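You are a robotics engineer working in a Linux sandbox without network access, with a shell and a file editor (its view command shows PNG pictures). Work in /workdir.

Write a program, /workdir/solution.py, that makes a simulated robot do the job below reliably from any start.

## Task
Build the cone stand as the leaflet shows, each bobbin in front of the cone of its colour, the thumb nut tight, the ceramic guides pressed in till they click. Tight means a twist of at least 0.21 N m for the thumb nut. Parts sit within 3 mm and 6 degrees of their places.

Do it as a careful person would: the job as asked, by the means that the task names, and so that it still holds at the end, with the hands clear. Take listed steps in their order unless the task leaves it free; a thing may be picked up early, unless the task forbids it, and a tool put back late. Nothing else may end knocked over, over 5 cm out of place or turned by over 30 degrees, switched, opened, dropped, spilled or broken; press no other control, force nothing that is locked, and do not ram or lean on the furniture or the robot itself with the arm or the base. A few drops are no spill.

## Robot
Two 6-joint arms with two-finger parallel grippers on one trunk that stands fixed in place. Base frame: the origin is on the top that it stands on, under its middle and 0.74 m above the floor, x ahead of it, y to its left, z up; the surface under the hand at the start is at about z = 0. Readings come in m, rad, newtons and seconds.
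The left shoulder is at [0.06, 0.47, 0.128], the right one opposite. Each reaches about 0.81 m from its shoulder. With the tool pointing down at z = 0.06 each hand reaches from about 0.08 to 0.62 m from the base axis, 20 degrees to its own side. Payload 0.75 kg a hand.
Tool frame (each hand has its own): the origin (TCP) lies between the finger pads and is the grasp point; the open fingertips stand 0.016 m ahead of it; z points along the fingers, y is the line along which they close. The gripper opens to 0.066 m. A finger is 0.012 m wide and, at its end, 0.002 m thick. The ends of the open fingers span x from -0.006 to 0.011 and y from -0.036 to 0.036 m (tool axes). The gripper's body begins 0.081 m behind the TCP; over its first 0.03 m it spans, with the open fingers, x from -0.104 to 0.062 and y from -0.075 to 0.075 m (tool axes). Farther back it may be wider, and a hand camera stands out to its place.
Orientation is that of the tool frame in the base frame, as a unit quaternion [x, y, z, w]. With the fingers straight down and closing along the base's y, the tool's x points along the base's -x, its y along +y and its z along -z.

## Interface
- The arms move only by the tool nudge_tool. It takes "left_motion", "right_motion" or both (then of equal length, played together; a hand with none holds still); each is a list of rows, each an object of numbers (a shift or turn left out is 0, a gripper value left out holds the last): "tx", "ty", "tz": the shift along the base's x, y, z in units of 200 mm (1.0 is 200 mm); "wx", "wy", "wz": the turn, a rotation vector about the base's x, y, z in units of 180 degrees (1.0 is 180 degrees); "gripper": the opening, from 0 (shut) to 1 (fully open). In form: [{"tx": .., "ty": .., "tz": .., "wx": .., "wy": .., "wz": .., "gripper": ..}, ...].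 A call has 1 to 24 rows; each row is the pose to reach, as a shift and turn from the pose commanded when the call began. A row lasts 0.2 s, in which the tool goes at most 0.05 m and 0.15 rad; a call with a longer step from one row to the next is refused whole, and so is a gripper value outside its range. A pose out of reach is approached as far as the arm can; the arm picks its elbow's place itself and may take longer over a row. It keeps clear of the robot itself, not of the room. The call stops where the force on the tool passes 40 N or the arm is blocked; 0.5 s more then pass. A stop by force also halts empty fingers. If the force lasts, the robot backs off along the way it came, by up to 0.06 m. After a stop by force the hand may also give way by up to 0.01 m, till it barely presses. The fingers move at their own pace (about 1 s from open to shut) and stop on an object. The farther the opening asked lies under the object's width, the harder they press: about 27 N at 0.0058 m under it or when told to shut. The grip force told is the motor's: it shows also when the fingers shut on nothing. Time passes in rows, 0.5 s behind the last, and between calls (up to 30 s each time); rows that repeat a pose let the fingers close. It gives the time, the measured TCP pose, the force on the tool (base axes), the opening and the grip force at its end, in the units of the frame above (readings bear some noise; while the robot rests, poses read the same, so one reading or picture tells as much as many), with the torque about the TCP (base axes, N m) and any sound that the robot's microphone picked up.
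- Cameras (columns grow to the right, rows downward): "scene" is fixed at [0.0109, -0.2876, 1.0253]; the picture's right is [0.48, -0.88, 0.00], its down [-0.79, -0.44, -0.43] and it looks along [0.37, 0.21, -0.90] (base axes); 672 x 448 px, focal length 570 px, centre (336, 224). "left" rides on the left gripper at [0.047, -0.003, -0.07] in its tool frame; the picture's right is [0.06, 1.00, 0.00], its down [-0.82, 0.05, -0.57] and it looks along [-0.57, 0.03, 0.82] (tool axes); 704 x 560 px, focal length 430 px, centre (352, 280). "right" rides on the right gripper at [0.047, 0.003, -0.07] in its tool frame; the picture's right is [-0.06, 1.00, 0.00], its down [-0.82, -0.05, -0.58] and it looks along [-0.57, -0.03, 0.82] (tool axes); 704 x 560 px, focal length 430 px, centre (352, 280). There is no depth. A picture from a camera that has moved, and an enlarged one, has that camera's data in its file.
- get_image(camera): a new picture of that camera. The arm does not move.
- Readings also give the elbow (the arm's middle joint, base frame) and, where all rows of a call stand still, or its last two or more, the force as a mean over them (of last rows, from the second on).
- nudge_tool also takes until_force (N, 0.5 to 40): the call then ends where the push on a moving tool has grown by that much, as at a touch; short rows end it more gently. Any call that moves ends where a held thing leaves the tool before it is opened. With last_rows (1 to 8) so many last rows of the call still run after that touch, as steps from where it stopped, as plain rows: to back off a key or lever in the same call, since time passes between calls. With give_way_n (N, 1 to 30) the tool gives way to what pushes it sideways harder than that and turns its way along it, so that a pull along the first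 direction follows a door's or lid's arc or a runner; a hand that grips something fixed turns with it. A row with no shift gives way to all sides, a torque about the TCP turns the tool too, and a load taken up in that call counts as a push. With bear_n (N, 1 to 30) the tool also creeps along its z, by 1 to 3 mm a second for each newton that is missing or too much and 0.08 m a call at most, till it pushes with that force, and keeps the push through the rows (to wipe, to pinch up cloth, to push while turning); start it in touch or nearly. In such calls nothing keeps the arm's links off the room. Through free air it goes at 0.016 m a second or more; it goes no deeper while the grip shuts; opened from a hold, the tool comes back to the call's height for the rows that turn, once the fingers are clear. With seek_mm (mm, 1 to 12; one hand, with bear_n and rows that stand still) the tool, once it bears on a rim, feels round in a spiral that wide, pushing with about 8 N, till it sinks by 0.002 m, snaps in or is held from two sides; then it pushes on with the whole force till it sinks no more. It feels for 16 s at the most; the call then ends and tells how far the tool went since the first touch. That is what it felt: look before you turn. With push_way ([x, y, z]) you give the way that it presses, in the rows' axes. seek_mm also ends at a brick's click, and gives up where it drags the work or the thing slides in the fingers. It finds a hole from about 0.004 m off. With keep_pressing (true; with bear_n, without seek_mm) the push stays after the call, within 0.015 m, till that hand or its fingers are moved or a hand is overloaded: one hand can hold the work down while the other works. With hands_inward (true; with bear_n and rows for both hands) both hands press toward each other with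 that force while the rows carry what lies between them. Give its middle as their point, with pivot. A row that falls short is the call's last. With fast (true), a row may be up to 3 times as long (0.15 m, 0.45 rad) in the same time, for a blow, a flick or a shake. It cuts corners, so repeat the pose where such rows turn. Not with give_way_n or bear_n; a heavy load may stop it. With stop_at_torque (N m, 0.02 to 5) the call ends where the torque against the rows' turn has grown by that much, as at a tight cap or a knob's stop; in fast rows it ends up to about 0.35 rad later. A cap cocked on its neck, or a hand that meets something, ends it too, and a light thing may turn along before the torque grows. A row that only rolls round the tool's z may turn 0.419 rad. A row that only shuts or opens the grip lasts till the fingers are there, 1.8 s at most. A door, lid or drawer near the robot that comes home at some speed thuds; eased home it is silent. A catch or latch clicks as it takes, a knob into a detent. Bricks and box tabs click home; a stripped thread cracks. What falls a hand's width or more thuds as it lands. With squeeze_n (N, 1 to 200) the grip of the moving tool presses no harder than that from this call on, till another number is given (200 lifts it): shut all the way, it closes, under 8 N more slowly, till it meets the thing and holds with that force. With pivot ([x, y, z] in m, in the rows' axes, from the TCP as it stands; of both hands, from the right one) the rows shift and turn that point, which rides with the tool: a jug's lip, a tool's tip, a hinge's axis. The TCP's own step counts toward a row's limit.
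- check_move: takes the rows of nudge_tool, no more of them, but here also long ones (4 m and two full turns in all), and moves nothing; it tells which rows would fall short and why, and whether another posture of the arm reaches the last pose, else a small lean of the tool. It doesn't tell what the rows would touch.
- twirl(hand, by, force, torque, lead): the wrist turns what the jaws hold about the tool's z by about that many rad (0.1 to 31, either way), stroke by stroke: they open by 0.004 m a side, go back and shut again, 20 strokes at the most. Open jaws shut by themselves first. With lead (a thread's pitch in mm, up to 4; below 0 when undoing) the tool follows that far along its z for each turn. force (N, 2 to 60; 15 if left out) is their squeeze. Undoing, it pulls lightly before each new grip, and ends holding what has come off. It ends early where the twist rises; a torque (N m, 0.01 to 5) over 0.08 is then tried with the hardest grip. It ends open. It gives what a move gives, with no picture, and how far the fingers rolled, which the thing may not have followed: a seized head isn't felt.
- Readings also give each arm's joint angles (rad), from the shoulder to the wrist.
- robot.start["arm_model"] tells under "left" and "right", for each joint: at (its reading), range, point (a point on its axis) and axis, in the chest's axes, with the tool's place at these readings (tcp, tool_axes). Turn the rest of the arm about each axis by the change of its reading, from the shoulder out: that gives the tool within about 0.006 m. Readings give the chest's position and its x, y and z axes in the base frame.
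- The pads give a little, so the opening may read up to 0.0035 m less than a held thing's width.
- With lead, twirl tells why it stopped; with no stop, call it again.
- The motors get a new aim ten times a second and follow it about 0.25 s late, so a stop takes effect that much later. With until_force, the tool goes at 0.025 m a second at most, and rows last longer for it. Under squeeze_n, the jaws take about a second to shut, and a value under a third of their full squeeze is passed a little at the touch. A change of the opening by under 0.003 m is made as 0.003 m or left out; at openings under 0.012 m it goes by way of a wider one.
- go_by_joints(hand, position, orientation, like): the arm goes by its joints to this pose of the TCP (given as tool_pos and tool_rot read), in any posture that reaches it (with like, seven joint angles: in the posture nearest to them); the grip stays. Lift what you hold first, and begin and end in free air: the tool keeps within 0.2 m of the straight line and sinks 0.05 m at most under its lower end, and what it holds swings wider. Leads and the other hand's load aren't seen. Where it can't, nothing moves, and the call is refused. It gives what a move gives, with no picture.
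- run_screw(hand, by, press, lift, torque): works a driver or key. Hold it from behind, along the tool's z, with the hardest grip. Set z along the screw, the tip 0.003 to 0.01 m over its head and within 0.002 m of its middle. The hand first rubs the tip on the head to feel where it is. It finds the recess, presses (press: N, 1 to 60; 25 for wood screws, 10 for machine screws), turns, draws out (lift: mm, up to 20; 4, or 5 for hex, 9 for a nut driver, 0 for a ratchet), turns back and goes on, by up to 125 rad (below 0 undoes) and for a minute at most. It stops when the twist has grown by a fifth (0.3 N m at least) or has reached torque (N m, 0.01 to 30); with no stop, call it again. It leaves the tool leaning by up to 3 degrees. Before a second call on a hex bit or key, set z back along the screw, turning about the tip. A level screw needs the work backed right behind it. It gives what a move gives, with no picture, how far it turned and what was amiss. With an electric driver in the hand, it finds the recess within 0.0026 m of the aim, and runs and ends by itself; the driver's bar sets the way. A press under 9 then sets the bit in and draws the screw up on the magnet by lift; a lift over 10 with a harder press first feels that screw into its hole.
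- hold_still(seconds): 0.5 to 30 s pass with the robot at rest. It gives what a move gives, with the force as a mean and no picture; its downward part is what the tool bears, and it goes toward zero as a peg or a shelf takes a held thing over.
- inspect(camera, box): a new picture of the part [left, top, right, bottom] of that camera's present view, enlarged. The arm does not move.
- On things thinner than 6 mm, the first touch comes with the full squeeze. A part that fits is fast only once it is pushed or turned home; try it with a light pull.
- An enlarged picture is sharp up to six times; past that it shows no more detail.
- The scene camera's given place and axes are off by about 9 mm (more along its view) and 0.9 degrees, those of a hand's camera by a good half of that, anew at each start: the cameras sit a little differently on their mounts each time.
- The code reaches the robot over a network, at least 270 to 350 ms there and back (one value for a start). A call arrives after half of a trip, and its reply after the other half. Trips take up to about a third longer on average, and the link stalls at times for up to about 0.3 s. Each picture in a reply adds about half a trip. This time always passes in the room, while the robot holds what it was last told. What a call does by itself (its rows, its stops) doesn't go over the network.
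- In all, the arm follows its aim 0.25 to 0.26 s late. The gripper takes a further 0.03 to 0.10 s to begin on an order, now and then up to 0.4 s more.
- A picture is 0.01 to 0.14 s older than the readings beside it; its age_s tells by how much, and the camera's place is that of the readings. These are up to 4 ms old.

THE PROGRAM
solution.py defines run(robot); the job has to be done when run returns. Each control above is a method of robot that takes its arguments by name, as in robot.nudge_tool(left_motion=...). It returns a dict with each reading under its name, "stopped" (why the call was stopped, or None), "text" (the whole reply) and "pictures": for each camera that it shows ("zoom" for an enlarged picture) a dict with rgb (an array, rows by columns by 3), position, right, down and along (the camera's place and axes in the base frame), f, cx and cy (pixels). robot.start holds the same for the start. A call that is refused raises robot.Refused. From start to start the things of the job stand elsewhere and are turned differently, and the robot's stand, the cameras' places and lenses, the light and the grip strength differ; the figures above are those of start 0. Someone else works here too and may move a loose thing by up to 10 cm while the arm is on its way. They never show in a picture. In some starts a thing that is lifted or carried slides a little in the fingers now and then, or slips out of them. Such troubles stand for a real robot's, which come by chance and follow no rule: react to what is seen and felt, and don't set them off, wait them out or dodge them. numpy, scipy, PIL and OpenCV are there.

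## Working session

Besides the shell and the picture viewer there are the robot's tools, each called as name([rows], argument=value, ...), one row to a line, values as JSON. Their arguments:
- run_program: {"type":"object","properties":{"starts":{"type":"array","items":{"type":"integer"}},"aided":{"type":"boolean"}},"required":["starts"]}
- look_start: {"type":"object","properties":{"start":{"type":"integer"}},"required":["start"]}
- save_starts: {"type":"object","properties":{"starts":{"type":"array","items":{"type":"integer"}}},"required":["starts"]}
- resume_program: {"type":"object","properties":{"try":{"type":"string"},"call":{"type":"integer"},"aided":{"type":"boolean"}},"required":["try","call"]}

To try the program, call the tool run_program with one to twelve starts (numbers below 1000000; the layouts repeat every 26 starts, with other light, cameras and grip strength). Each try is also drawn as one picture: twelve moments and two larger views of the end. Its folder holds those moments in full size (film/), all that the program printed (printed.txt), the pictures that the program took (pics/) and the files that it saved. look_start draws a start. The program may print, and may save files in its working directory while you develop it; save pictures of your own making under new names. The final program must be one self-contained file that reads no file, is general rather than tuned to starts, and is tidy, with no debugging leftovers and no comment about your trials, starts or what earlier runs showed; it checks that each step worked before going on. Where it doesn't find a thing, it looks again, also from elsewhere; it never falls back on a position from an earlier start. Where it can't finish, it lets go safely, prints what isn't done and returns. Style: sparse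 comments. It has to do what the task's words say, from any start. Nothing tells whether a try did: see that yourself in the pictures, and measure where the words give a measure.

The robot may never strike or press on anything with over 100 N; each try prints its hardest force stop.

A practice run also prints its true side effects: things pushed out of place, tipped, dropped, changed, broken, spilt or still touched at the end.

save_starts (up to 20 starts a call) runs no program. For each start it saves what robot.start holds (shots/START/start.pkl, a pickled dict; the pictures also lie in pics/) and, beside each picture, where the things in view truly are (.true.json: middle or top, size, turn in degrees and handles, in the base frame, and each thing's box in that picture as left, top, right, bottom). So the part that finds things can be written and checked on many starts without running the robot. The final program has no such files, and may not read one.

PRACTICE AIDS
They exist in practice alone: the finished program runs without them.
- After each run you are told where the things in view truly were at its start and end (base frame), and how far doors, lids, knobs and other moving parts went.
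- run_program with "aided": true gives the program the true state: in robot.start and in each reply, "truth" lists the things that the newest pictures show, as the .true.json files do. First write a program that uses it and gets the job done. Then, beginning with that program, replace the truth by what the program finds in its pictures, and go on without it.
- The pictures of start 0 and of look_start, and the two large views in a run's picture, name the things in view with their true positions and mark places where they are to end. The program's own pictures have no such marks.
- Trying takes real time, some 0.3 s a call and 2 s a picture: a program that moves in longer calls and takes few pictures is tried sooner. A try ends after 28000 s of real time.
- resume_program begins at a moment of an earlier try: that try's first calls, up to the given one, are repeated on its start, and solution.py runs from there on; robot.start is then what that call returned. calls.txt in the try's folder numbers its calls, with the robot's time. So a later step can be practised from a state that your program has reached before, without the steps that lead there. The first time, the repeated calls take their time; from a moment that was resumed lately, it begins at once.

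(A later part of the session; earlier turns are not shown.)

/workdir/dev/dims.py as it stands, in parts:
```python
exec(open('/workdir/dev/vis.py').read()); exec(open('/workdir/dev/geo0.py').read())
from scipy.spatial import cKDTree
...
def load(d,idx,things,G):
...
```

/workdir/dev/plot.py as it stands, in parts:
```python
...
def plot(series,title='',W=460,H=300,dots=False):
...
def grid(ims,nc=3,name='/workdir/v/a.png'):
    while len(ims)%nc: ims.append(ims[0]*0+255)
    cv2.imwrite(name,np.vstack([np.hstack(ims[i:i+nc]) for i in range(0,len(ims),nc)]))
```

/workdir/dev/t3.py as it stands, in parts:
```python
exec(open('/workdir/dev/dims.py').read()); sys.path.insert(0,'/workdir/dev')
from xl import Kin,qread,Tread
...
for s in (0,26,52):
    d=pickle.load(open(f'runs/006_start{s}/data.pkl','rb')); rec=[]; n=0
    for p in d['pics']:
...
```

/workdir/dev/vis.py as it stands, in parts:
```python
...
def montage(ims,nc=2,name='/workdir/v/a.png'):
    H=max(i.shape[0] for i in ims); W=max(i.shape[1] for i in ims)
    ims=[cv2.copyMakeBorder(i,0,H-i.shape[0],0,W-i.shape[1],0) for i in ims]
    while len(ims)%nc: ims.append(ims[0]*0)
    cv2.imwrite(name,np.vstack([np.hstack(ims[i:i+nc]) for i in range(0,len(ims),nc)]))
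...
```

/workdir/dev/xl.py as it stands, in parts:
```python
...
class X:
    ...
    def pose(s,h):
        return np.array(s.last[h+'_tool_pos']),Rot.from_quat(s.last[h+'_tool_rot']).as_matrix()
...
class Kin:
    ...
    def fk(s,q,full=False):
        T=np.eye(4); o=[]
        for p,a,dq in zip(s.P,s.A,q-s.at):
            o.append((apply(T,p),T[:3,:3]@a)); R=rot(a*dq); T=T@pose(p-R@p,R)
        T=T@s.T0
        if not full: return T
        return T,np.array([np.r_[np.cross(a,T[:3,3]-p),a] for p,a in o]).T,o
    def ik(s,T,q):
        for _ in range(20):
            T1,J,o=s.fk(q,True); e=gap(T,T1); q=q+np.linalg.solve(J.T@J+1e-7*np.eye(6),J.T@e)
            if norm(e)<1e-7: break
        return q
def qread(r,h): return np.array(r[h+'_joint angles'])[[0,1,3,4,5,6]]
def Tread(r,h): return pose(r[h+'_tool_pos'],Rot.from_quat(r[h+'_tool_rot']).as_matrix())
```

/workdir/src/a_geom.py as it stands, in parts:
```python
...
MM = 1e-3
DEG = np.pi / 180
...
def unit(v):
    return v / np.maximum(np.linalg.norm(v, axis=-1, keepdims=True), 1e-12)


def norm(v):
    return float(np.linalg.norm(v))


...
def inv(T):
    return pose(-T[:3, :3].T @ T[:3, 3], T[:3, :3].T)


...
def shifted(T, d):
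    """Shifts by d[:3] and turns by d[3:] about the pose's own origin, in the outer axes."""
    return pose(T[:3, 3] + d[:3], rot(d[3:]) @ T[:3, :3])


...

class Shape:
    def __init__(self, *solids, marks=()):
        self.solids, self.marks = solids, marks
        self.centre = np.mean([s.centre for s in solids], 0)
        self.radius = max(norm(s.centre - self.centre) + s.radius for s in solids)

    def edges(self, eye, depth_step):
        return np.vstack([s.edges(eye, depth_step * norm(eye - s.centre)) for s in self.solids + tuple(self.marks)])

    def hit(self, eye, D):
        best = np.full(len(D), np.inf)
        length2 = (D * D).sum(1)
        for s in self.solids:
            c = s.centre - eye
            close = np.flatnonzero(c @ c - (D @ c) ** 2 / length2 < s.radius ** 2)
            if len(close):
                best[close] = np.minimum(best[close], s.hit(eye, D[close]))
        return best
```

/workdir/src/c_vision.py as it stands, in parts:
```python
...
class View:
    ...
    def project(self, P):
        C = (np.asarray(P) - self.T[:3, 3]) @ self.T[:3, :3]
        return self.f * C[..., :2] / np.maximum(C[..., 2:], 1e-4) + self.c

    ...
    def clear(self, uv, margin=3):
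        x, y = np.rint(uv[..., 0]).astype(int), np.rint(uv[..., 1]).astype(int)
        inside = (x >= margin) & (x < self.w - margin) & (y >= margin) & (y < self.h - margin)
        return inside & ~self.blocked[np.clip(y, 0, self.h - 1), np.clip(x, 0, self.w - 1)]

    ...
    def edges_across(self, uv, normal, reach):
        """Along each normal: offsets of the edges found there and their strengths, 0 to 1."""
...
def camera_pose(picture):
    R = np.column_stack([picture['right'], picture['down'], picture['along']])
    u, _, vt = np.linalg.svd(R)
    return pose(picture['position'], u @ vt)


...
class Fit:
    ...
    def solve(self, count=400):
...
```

```bash
cd /workdir; python3 - <<'E'
s=open('/workdir/src/a_geom.py').read()
s=s.replace('''class Shape:''','''class Wire:
    """A chain of straight edges that hides nothing, in mm."""

    def __init__(self, *points):
        self.points = np.array(points, float) * MM
        self.centre = self.points.mean(0)
        self.radius = float(np.linalg.norm(self.points - self.centre, axis=1).max())

    def edges(self, eye, step):
        out = []
        for a, b in zip(self.points[:-1], self.points[1:]):
            n = int(np.clip(norm(b - a) / step, 1, 25))
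            t = (np.arange(n)[:, None] + 0.5) / n
            out.append(np.c_[a + t * (b - a), np.tile(unit(b - a), (n, 1)), np.ones(n)])
        return np.vstack(out)

    def hit(self, eye, D):
        return np.full(len(D), np.inf)


class Shape:''')
open('/workdir/src/a_geom.py','w').write(s)
E
cat > dev/t5.py <<'E'
exec(open('/workdir/dev/dims.py').read()); sys.path.insert(0,'/workdir/dev')
from xl import Kin,qread,Tread
from scipy.optimize import least_squares
np.set_printoptions(linewidth=200,suppress=True,precision=2)
mounts={0:[-4.19,4.85,-0.07,-.05,.02,-.18],26:[-6.04,-0.43,5.4,-.15,.44,-.09],52:[-1.71,3.98,4.39,-.14,-.2,-.11]}
V=[]
for s,m in mounts.items():
    d=pickle.load(open(f'runs/006_start{s}/data.pkl','rb'))
    for p in d['pics'][:3]:
        C=inv(Tread(p['read'],'right'))@camera_pose(p); C[:3,3]=[.047,.003,-.07]
        V.append((View(p,shifted(C,np.r_[np.array(m[:3])*MM,np.array(m[3:])*DEG])),p['read']['right_opening']/MM/2,s))
x=np.array([-1.8,.2,8.5,.1,16.5,2,-21.3,5.7,30,17])
def wires(x,o,sg):
    ax,ay,bx,by,z,t,fx,fy,nx,ny=x
    P=np.array([[fx,fy,-39.4],[ax,ay,z],[bx,by,z],[bx,t,z],[nx,ny,-35]]); P[:,1]=sg*(P[:,1]+o); return P*MM
dm=np.zeros((3,3))
for it,w in enumerate((25,15,10,6,4,2,2,1.5,1.5)):
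    obs=[]
    for i,(v,o,s) in enumerate(V):
        for sg in(-1,1):
            uv=v.project(wires(x,o,sg)-dm[i//3]*MM)
            for k in(0,1,3):
                if o<1 and k<3: continue
                t=np.linspace(.08,.92,15)[:,None]; pts=uv[k]+t*(uv[k+1]-uv[k]); n=unit(uv[k+1]-uv[k])[::-1]*[1,-1]; ok=v.clear(pts,8)
                if k==3: ok&=np.linalg.norm(pts-uv[3],axis=1)<200
                if not ok.any(): continue
                pts=pts[ok]; off,st=v.edges_across(pts,np.tile(n,(len(pts),1)),np.ceil(2*w)); like=st**4/(1+(off/w/1.5)**2); j=like.argmax(1); r=np.arange(len(j))
                obs.append((i,sg,k,pts+off[r,j][:,None]*n))
    def res(y):
        o=[]
        for i,sg,k,p in obs:
            uv=V[i][0].project(wires(y[:10],V[i][1],sg)-y[10:].reshape(3,3)[i//3]*MM); n=unit(uv[k+1]-uv[k])[::-1]*[1,-1]; o.append((p-uv[k])@n)
        return np.r_[np.concatenate(o),y[10:]/.3,(y[5]-2)*3]
    y=least_squares(res,np.r_[x,dm.ravel()],loss='cauchy',f_scale=w/3).x; x,dm=y[:10],y[10:].reshape(3,3)
print(x,dm,np.median(np.abs(res(y))))
ims=[]
for i in(3,5):
    v,o,s=V[i]; im=(255*(v.rgb[:,:,::-1]/255.)**.6).astype(np.uint8).copy()
    for sg in(-1,1): cv2.polylines(im,[(v.project(wires(x,o,sg)-dm[1]*MM)*16).astype(np.int32)],False,(0,255,0),1,cv2.LINE_AA,4)
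    ims.append(im)
montage(ims)
E
python3 dev/t5.py
```

```text
[ -1.37  -0.1    9.31  -0.08  16.76  -0.82 -21.     5.4   19.39  22.83] [[ 0.01 -0.27 -0.49]
 [-0.12 -0.31 -0.01]
 [ 0.07 -0.46  0.06]] 0.4041201023270938
```

View /workdir/v/a.png

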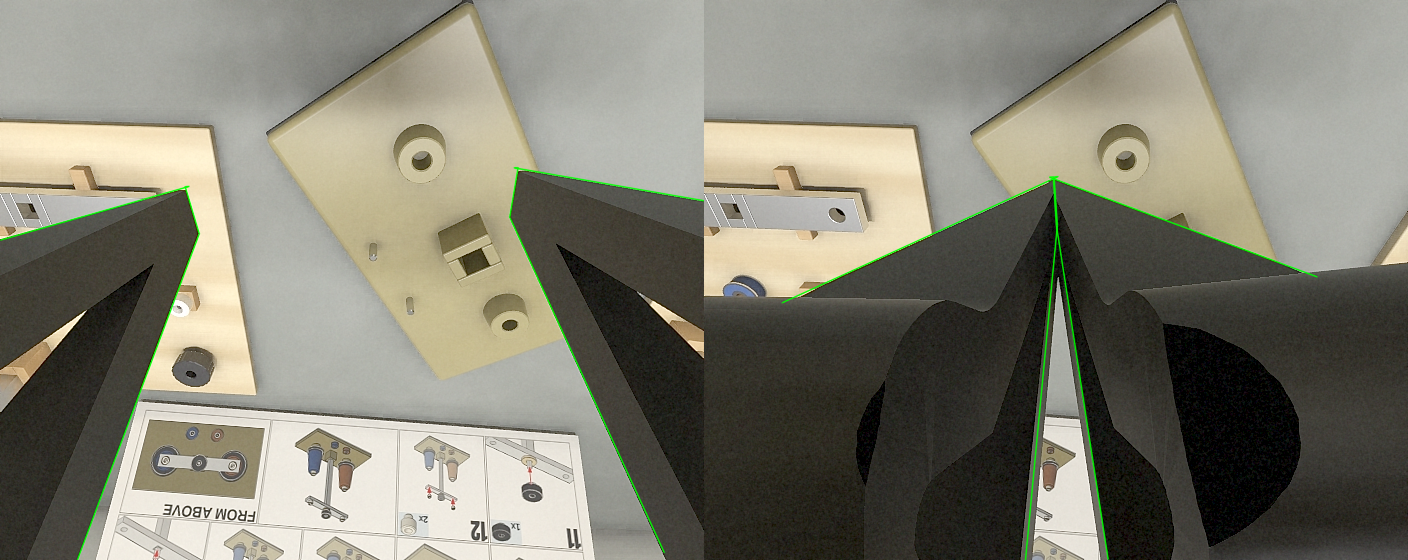

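```bash
cd /workdir
cat > dev/t6.py <<'E'
import sys; sys.path.insert(0,'/workdir/dev')
from xl import *; from plot import *
np.set_printoptions(linewidth=200,suppress=True,precision=2)
S=[[] for _ in range(6)]; S2=[[] for _ in range(6)]
for s in (0,26,52):
  d=pickle.load(open(f'runs/006_start{s}/data.pkl','rb'))
  for h in('right','left'):
    K=Kin(d['model'][h]); E=[];TT=[];DQ=[];Q=[]; qp=None
    for t,r,c in d['log']:
        qm=K.ik(Tread(r,h),qread(r,h)); qc=K.ik(pose(*c[h]),qm); T,J,o=K.fk(qm,True)
        if qp is not None and np.abs(qc-qp).max()>1e-4:
            E.append(qc-qm); TT.append(-J.T@np.r_[r[h+'_ft_force'],r[h+'_torque']]); DQ.append(qc-qp); Q.append(T[:3,3])
        qp=qc
    E,TT,DQ,Q=map(np.array,(E,TT,DQ,Q))
    print(s,h,'kp',np.array([np.polyfit(E[:,j],TT[:,j],1) for j in range(6)]).T.ravel())
    if s==26:
        for j in range(6): S[j].append((E[:,j]*1e3,TT[:,j])); S2[j].append((np.clip(DQ[:,j],-.3,.3),E[:,j]*1e3))
grid([plot(S[j],f'joint {j} torque vs err mrad',dots=True,H=240) for j in range(6)]+[plot(S2[j],f'joint {j} err vs move',dots=True,H=240) for j in range(6)])
E
python3 dev/t6.py
```

```text
0 right kp [ -0.84  -7.26  68.46   3.39 -34.63   0.34   0.02  -0.24  -0.03   0.01  -0.16  -0.  ]
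0 left kp [-3.69 -7.54 13.75 -0.75 16.08 -0.25 -0.05 -0.29 -0.23  0.    0.37  0.01]
26 right kp [ -6.4  -10.04  74.89   6.57 -33.48   0.78   0.03  -0.26  -0.29   0.02  -0.19  -0.  ]
26 left kp [ -5.31 -18.75  42.57  -0.37  16.83  -0.41  -0.05  -0.43  -0.94   0.     0.29   0.01]
52 right kp [ -1.6   -7.06  88.66   2.57 -42.97   1.39   0.04  -0.22  -0.23   0.01  -0.17  -0.  ]
52 left kp [ -8.26 -11.46  71.12   0.28   5.85  -0.3   -0.12  -0.35  -1.31  -0.04   0.08   0.01]
```

View /workdir/v/a.png

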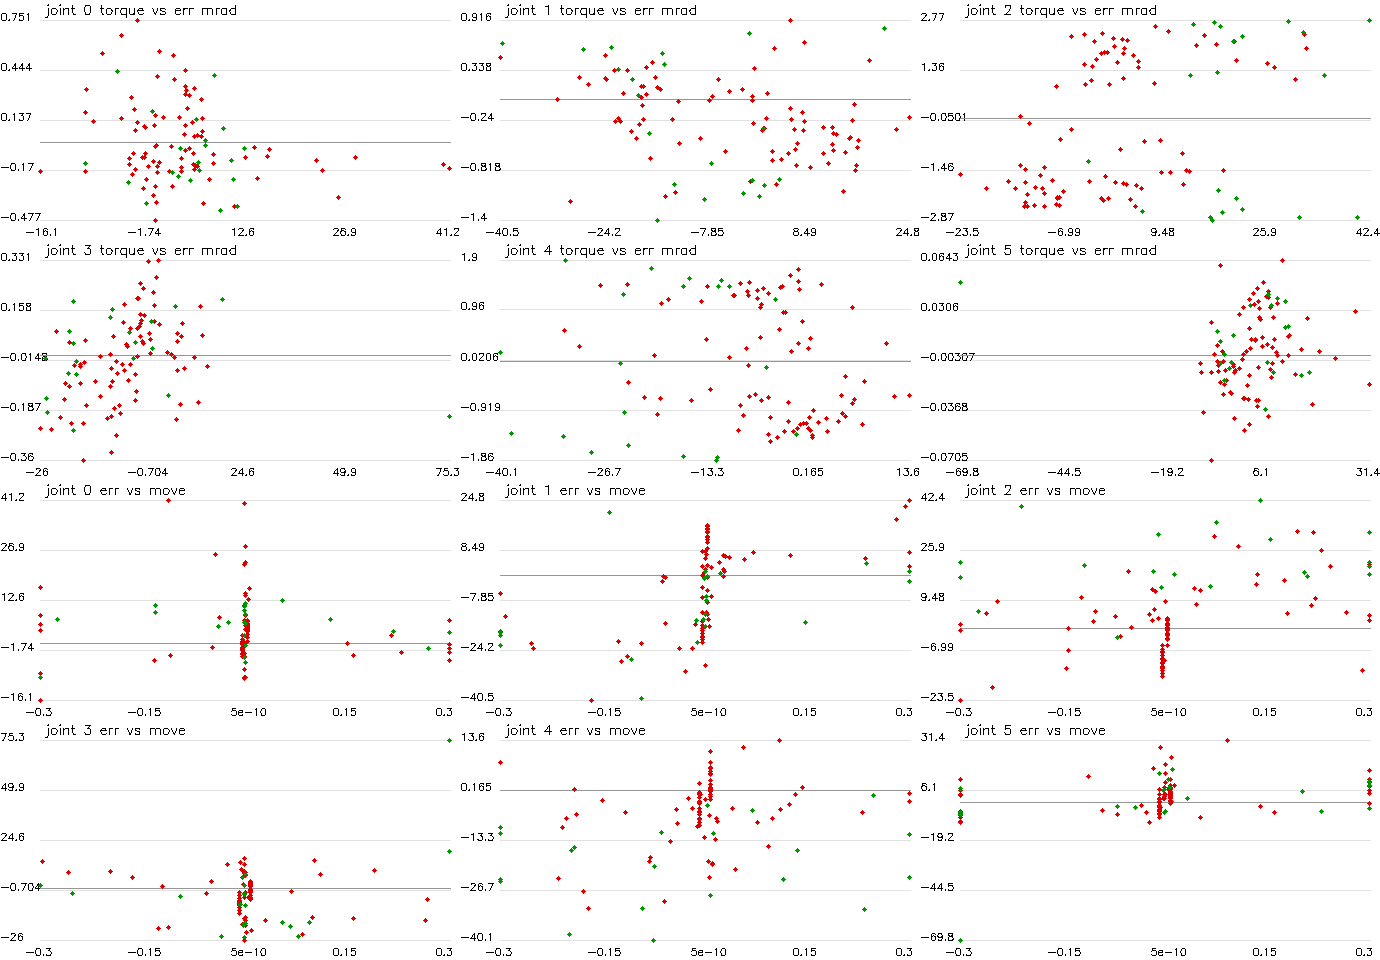

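```bash
cd /workdir; cat > src/d_arm.py <<'E'
# ---------------------------------------------------------------- arms

class Trouble(Exception):
    """A step did not go as planned."""


class Arm:
    """One arm. Joint angles are as read; `offset` and `mount` turn them into true tool and camera poses."""

    JOINTS = [0, 1, 3, 4, 5, 6]
    FULL = 0.066

    def __init__(self, robot, name):
        self.robot, self.name = robot, name
        model, chest = robot.start['arm_model'][name], np.array(robot.start['chest position'])
        self.at = np.array(model['at'])[self.JOINTS]
        self.limits = np.array(model['range'])[self.JOINTS]
        self.points = np.array(model['point'])[self.JOINTS] + chest
        self.axes = unit(np.array(model['axis'])[self.JOINTS])
        self.home = pose(model['tcp'] + chest, Rotation.from_matrix(np.transpose(model['tool_axes'])).as_matrix())
        self.shoulder = self.points[1]
        self.q = self.at.copy()
        self.read(robot.start)
        self.command = self.fk(self.q)
        self.read_mount = inv(self.home) @ camera_pose(robot.start['pictures'][name])
        self.offset, self.mount = np.zeros(6), self.read_mount.copy()
        self.bias = np.zeros(6)
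        self.friction = np.array([3.5, 16, 8, 4, 4, 3]) * 1e-3
        self.last_way = np.zeros(6)

    def chain(self, q):
        T, origins, axes = np.eye(4), [], []
        for p, a, turn in zip(self.points, self.axes, q - self.at):
            origins.append(T[:3, :3] @ p + T[:3, 3])
            axes.append(T[:3, :3] @ a)
            R = rot(a * turn)
            T = T @ pose(p - R @ p, R)
        return T @ self.home, np.array(origins), np.array(axes)

    def fk(self, q):
        return self.chain(q)[0]

    def jacobian(self, q, point=None):
        T, origins, axes = self.chain(q)
        return np.vstack([np.cross(axes, (T[:3, 3] if point is None else point) - origins).T, axes.T])

    def ik(self, T, q):
        for _ in range(25):
            now, origins, axes = self.chain(q)
            e = gap(T, now)
            if norm(e) < 1e-5:
                return q
            J = np.vstack([np.cross(axes, now[:3, 3] - origins).T, axes.T])
            step = np.linalg.solve(J.T @ J + 1e-5 * np.eye(6), J.T @ e)
            q = q + step * min(1, 0.5 / norm(step))
        return None

    def joints_for(self, T, seed=None):
        """The readings at which the tool truly stands at T, or None where it can't."""
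        q = self.ik(T, (self.q if seed is None else seed) + self.offset)
        if q is None:
            return None
        q = q - self.offset
        low, high = self.limits[:, 0] + 0.06, self.limits[:, 1] - 0.06
        low[2] = 0.5
        return q if (q > low).all() and (q < high).all() else None

    @property
    def tool(self):
        return self.fk(self.q + self.offset)

    def read(self, reply):
        key = self.name + '_'
        T = pose(reply[key + 'tool_pos'], Rotation.from_quat(reply[key + 'tool_rot']).as_matrix())
        coarse = np.array(reply[key + 'joint angles'])[self.JOINTS]
        weight = np.r_[np.full(3, 1 / 0.1e-3), np.full(3, 1 / 0.7e-3)]
        J = self.jacobian(coarse) * weight[:, None]
        self.q = coarse + np.linalg.solve(J.T @ J + np.eye(6) / 1e-3 ** 2, J.T @ (gap(T, self.fk(coarse)) * weight))
        self.opening, self.force = reply[key + 'opening'], np.array(reply[key + 'ft_force'])
        self.text = reply['text']

    def path(self, poses, step=0.035, turn=0.11):
        """Joint readings along straight lines through the poses."""
        T0, q, out = self.tool, self.q, []
        for T1 in poses:
            d = gap(T1, T0)
            n = int(max(1, np.ceil(norm(d[:3]) / step), np.ceil(norm(d[3:]) / turn)))
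            for i in range(1, n + 1):
                q = self.joints_for(shifted(T0, d * i / n), q)
                if q is None:
                    raise Trouble(f'the {self.name} arm cannot reach {np.round(T1[:3, 3], 3)}')
                out.append(q)
            T0 = T1
        return out

    def send(self, aims, grip=None, **options):
        """Plays joint aims as rows. Returns why it stopped, or None."""
        poses, last = [], self.command
        for q in aims:
            T = self.fk(q)
            d = gap(T, last)
            n = int(max(1, np.ceil(norm(d[:3]) / 0.049), np.ceil(norm(d[3:]) / 0.147)))
            poses += [shifted(last, d * i / n) for i in range(1, n + 1)]
            last = T
        while poses:
            rows = []
            for T in poses[:24]:
                d = gap(T, self.command)
                if rows and norm(d[3:]) > 2.6:
                    break
                row = dict(zip(('tx', 'ty', 'tz', 'wx', 'wy', 'wz'), map(float, np.r_[d[:3] / 0.2, d[3:] / np.pi])))
                if grip is not None:
                    row['gripper'] = float(np.clip(grip / self.FULL, 0, 1))
                rows.append(row)
            reply = self.robot.nudge_tool(**{self.name + '_motion': rows}, **options)
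            self.command, poses = poses[len(rows) - 1], poses[len(rows):]
            self.read(reply)
            if reply['stopped']:
                self.command = self.fk(self.q + self.bias)
                return reply['stopped']
        return None

    def follow(self, path, grip=None, hold=1, relax=1, learn=True, **options):
        """Follows joint readings, leading each joint by its friction, and learns how far it trailed."""
        before = self.q
        aims, way, q0 = [], np.zeros(6), self.q
        for q in path:
            way = np.where(np.abs(q - q0) > 2e-4, np.clip((q - q0) / 7e-4, -1, 1), way)
            aims.append(q + self.bias + self.friction * way)
            q0 = q
        aims += [aims[-1]] * hold + [path[-1] + self.bias + 0.5 * self.friction * way] * relax
        stopped = self.send(aims, grip, **options)
        if learn and not stopped:
            miss = np.clip(path[-1] - self.q, -0.02, 0.02)
            near = np.abs(path[-1] - before).max() < 0.08
            turned = near & (way * self.last_way < -0.5)
            change = np.clip(self.friction + 0.4 * miss * way * turned, 1.5e-3, 0.03) - self.friction
            self.friction += change
            self.bias += (miss - change * way) * np.where(np.abs(way) > 0.99, 0.9, 0.5)
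            self.last_way = np.where(np.abs(way) > 0.99, way, self.last_way)
        return stopped
E
cat > dev/build.py <<'E'
import glob,sys
src='\n\n'.join(open(f).read() for f in sorted(glob.glob('/workdir/src/*.py')))
if len(sys.argv)>1:
    src+='\n\n'+'\n'.join(open(a).read() for a in sys.argv[1:])
open('/workdir/solution.py','w').write(src)
E
cat > dev/e1.py <<'E'
DOWN=np.diag([-1.,1,-1])
def run(robot):
    np.set_printoptions(linewidth=200,suppress=True,precision=1)
    rng=np.random.default_rng(0); out=open('log.txt','w')
    L=Arm(robot,'left'); L.follow(L.path([pose([.25,.3,.25],DOWN)]))
    a=Arm(robot,'right')
    for trial in range(18):
        hold,relax=[(1,0),(1,1),(3,1)][trial%3]
        T=pose([rng.uniform(.15,.3),rng.uniform(-.3,-.07),rng.uniform(.14,.25)],rot(EZ*rng.uniform(0,1.3))@DOWN)
        e=[]
        for k in range(5):
            a.follow(a.path([T]),hold=hold,relax=relax); e.append(norm(gap(T,a.tool)[:3])/MM)
        p=a.tool; a.read(robot.hold_still(seconds=1.5)); drift=norm(gap(p,a.tool)[:3])/MM
        e2=[]
        for k in range(6):
            T=shifted(T,np.r_[0,0,-.008,0,0,0]); a.follow(a.path([T]),hold=hold,relax=relax); e2.append(norm(gap(T,a.tool)[:2])/MM)
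        print(hold,relax,np.array(e),round(drift,1),np.array(e2),a.friction*1e3,a.bias*1e3,file=out,flush=True)
E
python3 dev/build.py dev/e1.py
```

```text
(no output)
```

run_program(starts=[1,4])

```text
start 1: the program ran to its end; ended at 356 s after 217 calls; force stops 0; side effects: none; picture: runs/007_start1/film.png
truly, at the start (base frame, m): cone stand base middle [0.346, -0.155, 0.021], turned -151.0 degrees; square mast middle [0.457, -0.477, 0.121], turned -85.0 degrees; spindle middle [0.353, 0.057, 0.062], turned 87.0 degrees; cone dish middle [0.361, 0.232, 0.015], turned 87.0 degrees; felt pad middle [0.274, 0.133, 0.02], turned 87.0 degrees; cone holder middle [0.284, 0.255, 0.027], turned 87.0 degrees; brown thread cone middle [0.442, 0.138, 0.05], turned 87.0 degrees; large brown bobbin middle [0.384, -0.498, 0.015], turned 95.0 degrees; spindle middle [0.433, 0.053, 0.062], turned 87.0 degrees; cone dish middle [0.357, 0.142, 0.015], turned 87.0 degrees; felt pad middle [0.271, 0.055, 0.02], turned 87.0 degrees; cone holder middle [0.417, 0.199, 0.027], turned 3.0 degrees; blue thread cone middle [0.466, 0.261, 0.05], turned -20.0 degrees; large blue bobbin middle [0.379, -0.443, 0.015], turned 95.0 degrees; guide arm middle [0.302, -0.42, 0.022], turned -85.0 degrees; thick washer middle [0.446, -0.403, 0.019], turned 95.0 degrees
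truly, at the end (base frame, m): cone stand base middle [0.346, -0.155, 0.021], turned -151.0 degrees; square mast middle [0.457, -0.477, 0.121], turned -85.0 degrees; spindle middle [0.353, 0.057, 0.062], turned 87.0 degrees; cone dish middle [0.361, 0.232, 0.015], turned 87.0 degrees; felt pad middle [0.274, 0.133, 0.02], turned 87.0 degrees; cone holder middle [0.284, 0.255, 0.027], turned 87.0 degrees; brown thread cone middle [0.442, 0.138, 0.05], turned 87.0 degrees; large brown bobbin middle [0.384, -0.498, 0.015], turned 95.0 degrees; spindle middle [0.433, 0.053, 0.062], turned 87.0 degrees; cone dish middle [0.357, 0.142, 0.015], turned 87.0 degrees; felt pad middle [0.271, 0.055, 0.02], turned 87.0 degrees; cone holder middle [0.417, 0.199, 0.027], turned 3.0 degrees; blue thread cone middle [0.466, 0.261, 0.05], turned -20.0 degrees; large blue bobbin middle [0.379, -0.443, 0.015], turned 95.0 degrees; guide arm middle [0.302, -0.42, 0.022], turned -85.0 degrees; thick washer middle [0.446, -0.403, 0.019], turned 95.0 degrees

start 4: the program ran to its end; ended at 365 s after 217 calls; force stops 0; side effects: none; picture: runs/007_start4/film.png
truly, at the start (base frame, m): cone stand base middle [0.37, -0.153, 0.021], turned 44.0 degrees; square mast middle [0.444, -0.5, 0.121], turned -93.0 degrees; spindle middle [0.355, 0.04, 0.062], turned 90.0 degrees; cone dish middle [0.355, 0.215, 0.015], turned 90.0 degrees; felt pad middle [0.273, 0.112, 0.02], turned 90.0 degrees; cone holder middle [0.277, 0.235, 0.027], turned 90.0 degrees; brown thread cone middle [0.454, 0.091, 0.05], turned -65.0 degrees; large brown bobbin middle [0.368, -0.51, 0.015], turned 87.0 degrees; spindle middle [0.435, 0.04, 0.062], turned 90.0 degrees; cone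 dish middle [0.355, 0.125, 0.015], turned 90.0 degrees; felt pad middle [0.273, 0.034, 0.02], turned 90.0 degrees; cone holder middle [0.277, 0.178, 0.027], turned 90.0 degrees; blue thread cone middle [0.44, 0.215, 0.05], turned 90.0 degrees; large blue bobbin middle [0.371, -0.455, 0.015], turned 87.0 degrees; guide arm middle [0.298, -0.421, 0.022], turned -93.0 degrees; thick washer middle [0.443, -0.424, 0.019], turned 87.0 degrees
truly, at the end (base frame, m): cone stand base middle [0.37, -0.153, 0.021], turned 44.0 degrees; square mast middle [0.444, -0.5, 0.121], turned -93.0 degrees; spindle middle [0.355, 0.04, 0.062], turned 90.0 degrees; cone dish middle [0.355, 0.215, 0.015], turned 90.0 degrees; felt pad middle [0.273, 0.112, 0.02], turned 90.0 degrees; cone holder middle [0.277, 0.235, 0.027], turned 90.0 degrees; brown thread cone middle [0.454, 0.091, 0.05], turned -65.0 degrees; large brown bobbin middle [0.368, -0.51, 0.015], turned 87.0 degrees; spindle middle [0.435, 0.04, 0.062], turned 90.0 degrees; cone dish middle [0.355, 0.125, 0.015], turned 90.0 degrees; felt pad middle [0.273, 0.034, 0.02], turned 90.0 degrees; cone holder middle [0.277, 0.178, 0.027], turned 90.0 degrees; blue thread cone middle [0.44, 0.215, 0.05], turned 90.0 degrees; large blue bobbin middle [0.371, -0.455, 0.015], turned 87.0 degrees; guide arm middle [0.298, -0.421, 0.022], turned -93.0 degrees; thick washer middle [0.443, -0.424, 0.019], turned 87.0 degrees
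```

```bash
cd /workdir; for s in 1 4; do sort -s -k1,2 runs/007_start$s/log.txt; done
```

```text
1 0 [1.6 1.1 1.9 1.6 0.5] 0.9 [1.6 1.  0.8 0.6 0.8 0.7] [ 1.6 17.   8.4  1.7  3.9  1.6] [ 0.1 12.  -9.4  0.5 -2.6  1.9]
1 0 [7.  1.4 0.4 0.7 2.2] 0.8 [0.2 0.9 0.6 1.2 0.6 1.2] [ 1.6 14.2  6.3  3.3  3.1  2.2] [  5.    5.    7.5  -4.8 -16.1   2.1]
1 0 [3.6 2.3 1.3 0.8 0.5] 0.6 [1.2 1.1 0.5 0.4 0.7 0.5] [ 2.  15.6  7.8  4.6  3.2  3.7] [ 11.4  -4.    5.6 -18.2 -17.   16.8]
1 0 [4.9 1.5 1.  0.6 1.1] 0.1 [0.1 0.3 0.7 1.8 0.7 0.9] [ 1.7 18.1  7.8  3.   2.   3. ] [ 2.8 -2.7 -4.4 -3.3 -2.7  2.9]
1 0 [1.7 0.9 1.2 1.  0.4] 0.5 [0.3 1.2 0.9 0.7 0.9 0.9] [ 3.5 17.9  8.3  2.9  2.3  3. ] [-3.4  2.6 -6.8  3.  -1.9 -2.3]
1 0 [6.4 2.2 1.1 2.9 0.3] 0.9 [0.6 0.9 1.2 0.8 0.6 0.2] [ 2.8 14.   6.8  2.7  3.4  4.4] [  7.2  12.7  -3.7 -14.1 -13.2   9.7]
1 1 [4.9 3.5 2.3 0.7 0.4] 0.3 [0.1 0.5 0.6 0.8 1.  0.4] [ 2.  22.1  9.9  3.2  2.7  2. ] [  4.5  -6.2  -6.2 -11.9  -4.4   9.6]
1 1 [5.2 2.2 1.8 1.3 0.7] 0.4 [0.2 0.2 0.3 0.2 0.7 0.5] [ 2.1 17.2  6.4  1.9  2.6  3.1] [  6.4  -0.5   1.8 -12.3  -7.5  12.7]
1 1 [1.4 0.8 1.2 1.2 0.6] 0.3 [0.6 1.8 0.7 1.8 1.9 1.2] [ 2.  16.7  8.1  2.   6.3  2. ] [ 3.7  1.9 -3.4 -6.2 -4.3  5.9]
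1 1 [4.2 2.2 1.2 3.1 1.4] 0.2 [0.4 0.3 0.5 0.4 1.6 0.3] [ 1.6 16.6  7.1  3.2  1.7  1.5] [ 3.7  5.2  0.5 -5.8 -9.6  2.4]
1 1 [5.1 1.7 1.6 0.8 0.7] 0.3 [1.  2.  1.2 0.8 0.7 0.9] [ 3.5 17.   8.1  2.1  1.5  4. ] [ 8.7 10.9 -5.4 -8.2 -9.4 13.3]
1 1 [2.5 3.  0.9 0.8 1.1] 0.2 [0.3 0.1 1.2 2.4 0.4 0.3] [ 1.9 17.9  8.   4.   1.9  3.1] [  8.4   2.9  -5.2 -16.   -9.4  17.2]
3 1 [3.2 4.4 1.2 3.2 0.8] 0.4 [1.  1.4 1.2 0.1 0.8 1.3] [ 1.7 17.2  5.2  1.6  1.5  1.5] [-1.2 -1.3 -9.6  4.3  1.   0.3]
3 1 [3.1 1.6 0.7 0.8 0.5] 0.2 [0.8 0.4 1.  0.6 0.3 0.2] [ 2.1 13.1  6.4  2.5  4.6  1.5] [  7.9  11.6   2.5  -8.1 -13.2  11.8]
3 1 [0.6 1.9 0.4 1.1 1.2] 0.2 [2.2 1.1 0.5 0.5 0.8 1.6] [ 1.5 16.9  8.1  1.5  1.5  2.4] [ 0.9  4.4 -6.6 -3.4 -4.5 -0.5]
3 1 [2.6 0.8 1.3 2.  1.4] 0.2 [2.2 1.1 1.  1.  0.8 1.1] [ 1.8 17.3  6.6  1.5  2.6  1.5] [  4.9   4.  -10.5 -12.   -0.1   8.5]
3 1 [4.4 2.7 2.1 2.2 0.8] 0.3 [2.3 1.1 1.  0.6 0.4 0.6] [ 2.3 18.   4.3  1.6  1.5  2.3] [ -2.1   8.4 -12.3   2.4   0.6  -1.7]
3 1 [5.  2.2 2.  1.3 0.7] 0.3 [0.9 1.8 1.2 0.9 1.2 1.1] [ 1.5 14.3  6.2  1.9  3.6  2.9] [ 11.7   4.9   8.7 -16.9 -22.9  15.7]
1 0 [4.2 2.8 1.4 1.  1.6] 0.4 [2.3 0.7 1.  0.5 1.  1.1] [ 2.  13.6  6.6  1.6  3.8  4.4] [ 1.3 10.5 -6.   0.3 -8.   1.4]
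1 0 [7.2 3.  0.9 1.  0.2] 0.6 [0.3 0.8 1.2 0.4 0.2 0.1] [ 1.5 14.2  7.5  2.   4.6  2.9] [ 6.8  8.7 -2.8 -5.1 -5.7  8. ]
1 0 [4.4 2.3 0.8 1.1 1.1] 0.8 [1.2 0.6 0.4 0.6 1.3 0.3] [ 2.1 14.5  8.2  1.5  5.6  4. ] [ 11.7  -0.2  -1.6 -18.  -10.6  17. ]
1 0 [3.1 2.  2.4 1.6 1.4] 0.6 [1.1 0.2 0.7 0.8 0.1 0.2] [ 2.4 16.9  6.3  1.6  1.5  2.1] [  3.2  -1.2 -11.9  -4.    4.6   4.7]
1 0 [1.6 1.8 0.8 1.3 1.2] 0.7 [0.5 2.1 0.8 0.5 0.6 1.1] [ 2.3 17.4  6.2  1.5  4.3  3.3] [ -4.6   1.9 -11.9   6.2   3.9  -1.7]
1 0 [6.5 1.1 0.8 1.3 1.6] 1.1 [0.8 1.6 0.7 0.9 1.8 0.4] [ 2.  13.6  6.3  2.6  5.2  4.2] [  9.6  10.7  -2.8 -12.1  -8.6  16.9]
1 1 [5.5 4.4 2.  1.5 1.8] 0.6 [2.4 0.9 1.8 0.6 0.5 0.4] [ 1.8 18.7  6.5  1.9  1.5  2.4] [  7.   -3.8  -7.4 -15.5  -0.9   8.4]
1 1 [3.3 1.5 1.4 0.8 0.4] 0.5 [1.2 1.1 2.  0.5 0.5 1.9] [ 1.7 16.8  7.9  1.5  3.7  2.8] [ 4.6  2.1 -9.5 -9.4 -1.   4.1]
1 1 [1.4 0.7 1.  1.6 1.6] 0.3 [1.1 1.4 1.4 1.4 0.1 1.2] [ 2.2 14.5  7.   1.5  5.   3.2] [  2.6   3.5 -10.7  -5.8   3.7   4.9]
1 1 [4.8 1.8 1.2 3.3 0.7] 0.1 [1.3 0.6 0.6 0.5 0.1 1.2] [ 3.1 12.4  8.3  1.5  2.9  4.4] [ 4.7 10.3 -7.3 -6.8 -3.5  4. ]
1 1 [5.5 0.4 0.8 1.2 1.4] 0.4 [0.9 1.2 0.9 0.5 1.  0.9] [ 1.7 14.5  6.7  1.5  4.1  2.4] [ 5.2  7.6 -3.9 -5.3 -7.5  9.3]
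1 1 [3.8 1.9 1.4 0.8 0.7] 0.4 [0.7 1.  0.6 1.8 0.8 0.8] [ 1.5 13.6  6.8  1.5  4.4  2.7] [  6.6   4.4  -5.1 -14.4  -6.   13.8]
3 1 [1.3 0.8 1.2 0.9 0.4] 0.2 [1.6 0.6 1.3 1.4 0.8 1.1] [ 1.7 18.6  5.9  1.5  1.5  1.8] [-4.7 -4.3 -7.9  3.   0.  -3.1]
3 1 [7.3 2.9 1.6 0.2 0.3] 0.3 [1.1 0.8 0.9 0.6 0.  1.3] [ 4.2 11.   6.7  1.9  3.4  4. ] [  8.4  12.1   0.7  -9.5 -10.8  10. ]
3 1 [3.2 1.4 1.  1.5 1.8] 0.3 [0.5 0.6 1.  1.2 0.4 0.9] [ 3.  13.5  8.2  1.5  2.1  1.5] [ -1.8   6.8 -10.9  -1.4   0.1   1.8]
3 1 [3.7 1.4 1.6 1.9 1. ] 0.8 [2.1 2.6 0.7 0.7 0.7 0.1] [ 2.9 16.3  4.7  1.5  4.3  1.5] [  3.4   2.6 -12.8  -7.8   2.5   4.1]
3 1 [3.5 0.7 0.3 0.4 0.9] 0.3 [0.7 0.4 1.1 0.8 0.9 0.6] [ 2.7 14.5  6.3  1.5  3.1  3.3] [ -2.1   8.1 -17.3   3.4   5.7  -1.4]
3 1 [4.3 1.2 1.5 1.6 1.4] 0.1 [0.9 0.8 0.6 0.7 0.7 0.7] [ 2.6 10.6  5.   1.7  5.6  2.9] [ 12.4   8.9   4.  -16.1 -15.4  18.3]
```

```bash
cd /workdir; cat > dev/e1.py <<'E'
DOWN=np.diag([-1.,1,-1])
import pickle
def run(robot):
    L=Arm(robot,'left'); L.follow(L.path([pose([.25,.3,.25],DOWN)]))
    a=Arm(robot,'right')
    T=pose([.2,-.08,.2],rot(EZ*1.1)@DOWN)
    for k in range(3): a.follow(a.path([T]))
    q0=a.q+a.bias; log=[]
    d=np.array([3,16,8,4,4,3])*1e-3
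    def do(q,n,tag):
        a.send([q]*n); log.append((tag,q.copy(),a.q.copy(),a.tool))
    for j in (0,1,2):
        e=np.eye(6)[j]
        do(q0-e*.02,2,-1); do(q0,2,-1)
        for k in range(1,17): do(q0+e*k*.0007,1,j)
        for k in range(1,int(2*d[j]/.0015)+8): do(q0+e*(16*.0007-k*.0015),1,j)
    for k in range(10): do(q0,1,3)
    pickle.dump(log,open('log.pkl','wb'))
E
python3 dev/build.py dev/e1.py
```

```text
(no output)
```

run_program(starts=[4])

```text
start 4: the program ran to its end; ended at 136 s after 124 calls; force stops 0; side effects: none; picture: runs/008_start4/film.png
truly, at the start (base frame, m): cone stand base middle [0.37, -0.153, 0.021], turned 44.0 degrees; square mast middle [0.444, -0.5, 0.121], turned -93.0 degrees; spindle middle [0.355, 0.04, 0.062], turned 90.0 degrees; cone dish middle [0.355, 0.215, 0.015], turned 90.0 degrees; felt pad middle [0.273, 0.112, 0.02], turned 90.0 degrees; cone holder middle [0.277, 0.235, 0.027], turned 90.0 degrees; brown thread cone middle [0.454, 0.091, 0.05], turned -65.0 degrees; large brown bobbin middle [0.368, -0.51, 0.015], turned 87.0 degrees; spindle middle [0.435, 0.04, 0.062], turned 90.0 degrees; cone dish middle [0.355, 0.125, 0.015], turned 90.0 degrees; felt pad middle [0.273, 0.034, 0.02], turned 90.0 degrees; cone holder middle [0.277, 0.178, 0.027], turned 90.0 degrees; blue thread cone middle [0.44, 0.215, 0.05], turned 90.0 degrees; large blue bobbin middle [0.371, -0.455, 0.015], turned 87.0 degrees; guide arm middle [0.298, -0.421, 0.022], turned -93.0 degrees; thick washer middle [0.443, -0.424, 0.019], turned 87.0 degrees
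truly, at the end (base frame, m): cone stand base middle [0.37, -0.153, 0.021], turned 44.0 degrees; square mast middle [0.444, -0.5, 0.121], turned -93.0 degrees; spindle middle [0.355, 0.04, 0.062], turned 90.0 degrees; cone dish middle [0.355, 0.215, 0.015], turned 90.0 degrees; felt pad middle [0.273, 0.112, 0.02], turned 90.0 degrees; cone holder middle [0.277, 0.235, 0.027], turned 90.0 degrees; brown thread cone middle [0.454, 0.091, 0.05], turned -65.0 degrees; large brown bobbin middle [0.368, -0.51, 0.015], turned 87.0 degrees; spindle middle [0.435, 0.04, 0.062], turned 90.0 degrees; cone dish middle [0.355, 0.125, 0.015], turned 90.0 degrees; felt pad middle [0.273, 0.034, 0.02], turned 90.0 degrees; cone holder middle [0.277, 0.178, 0.027], turned 90.0 degrees; blue thread cone middle [0.44, 0.215, 0.05], turned 90.0 degrees; large blue bobbin middle [0.371, -0.455, 0.015], turned 87.0 degrees; guide arm middle [0.298, -0.421, 0.022], turned -93.0 degrees; thick washer middle [0.443, -0.424, 0.019], turned 87.0 degrees
```

```bash
cd /workdir; cat > dev/t2.py <<'E'
import sys; sys.path.insert(0,'/workdir/dev')
from xl import *; from plot import *
log=pickle.load(open('runs/008_start4/log.pkl','rb')); ims=[]
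for j in range(4):
    L=[l for l in log if l[0]==j]; C=np.array([l[1] for l in L]); Q=np.array([l[2] for l in L]); n=np.arange(len(L))
    ims.append(plot([(n,1e3*(Q[:,k]-Q[0,k])) for k in range(6)]+[(n,1e3*(C[:,min(j,2)]-C[0,min(j,2)]))],f'move joint {j}',W=640,H=330))
grid(ims,2)
E
python3 dev/t2.py
```

```text
(no output)
```

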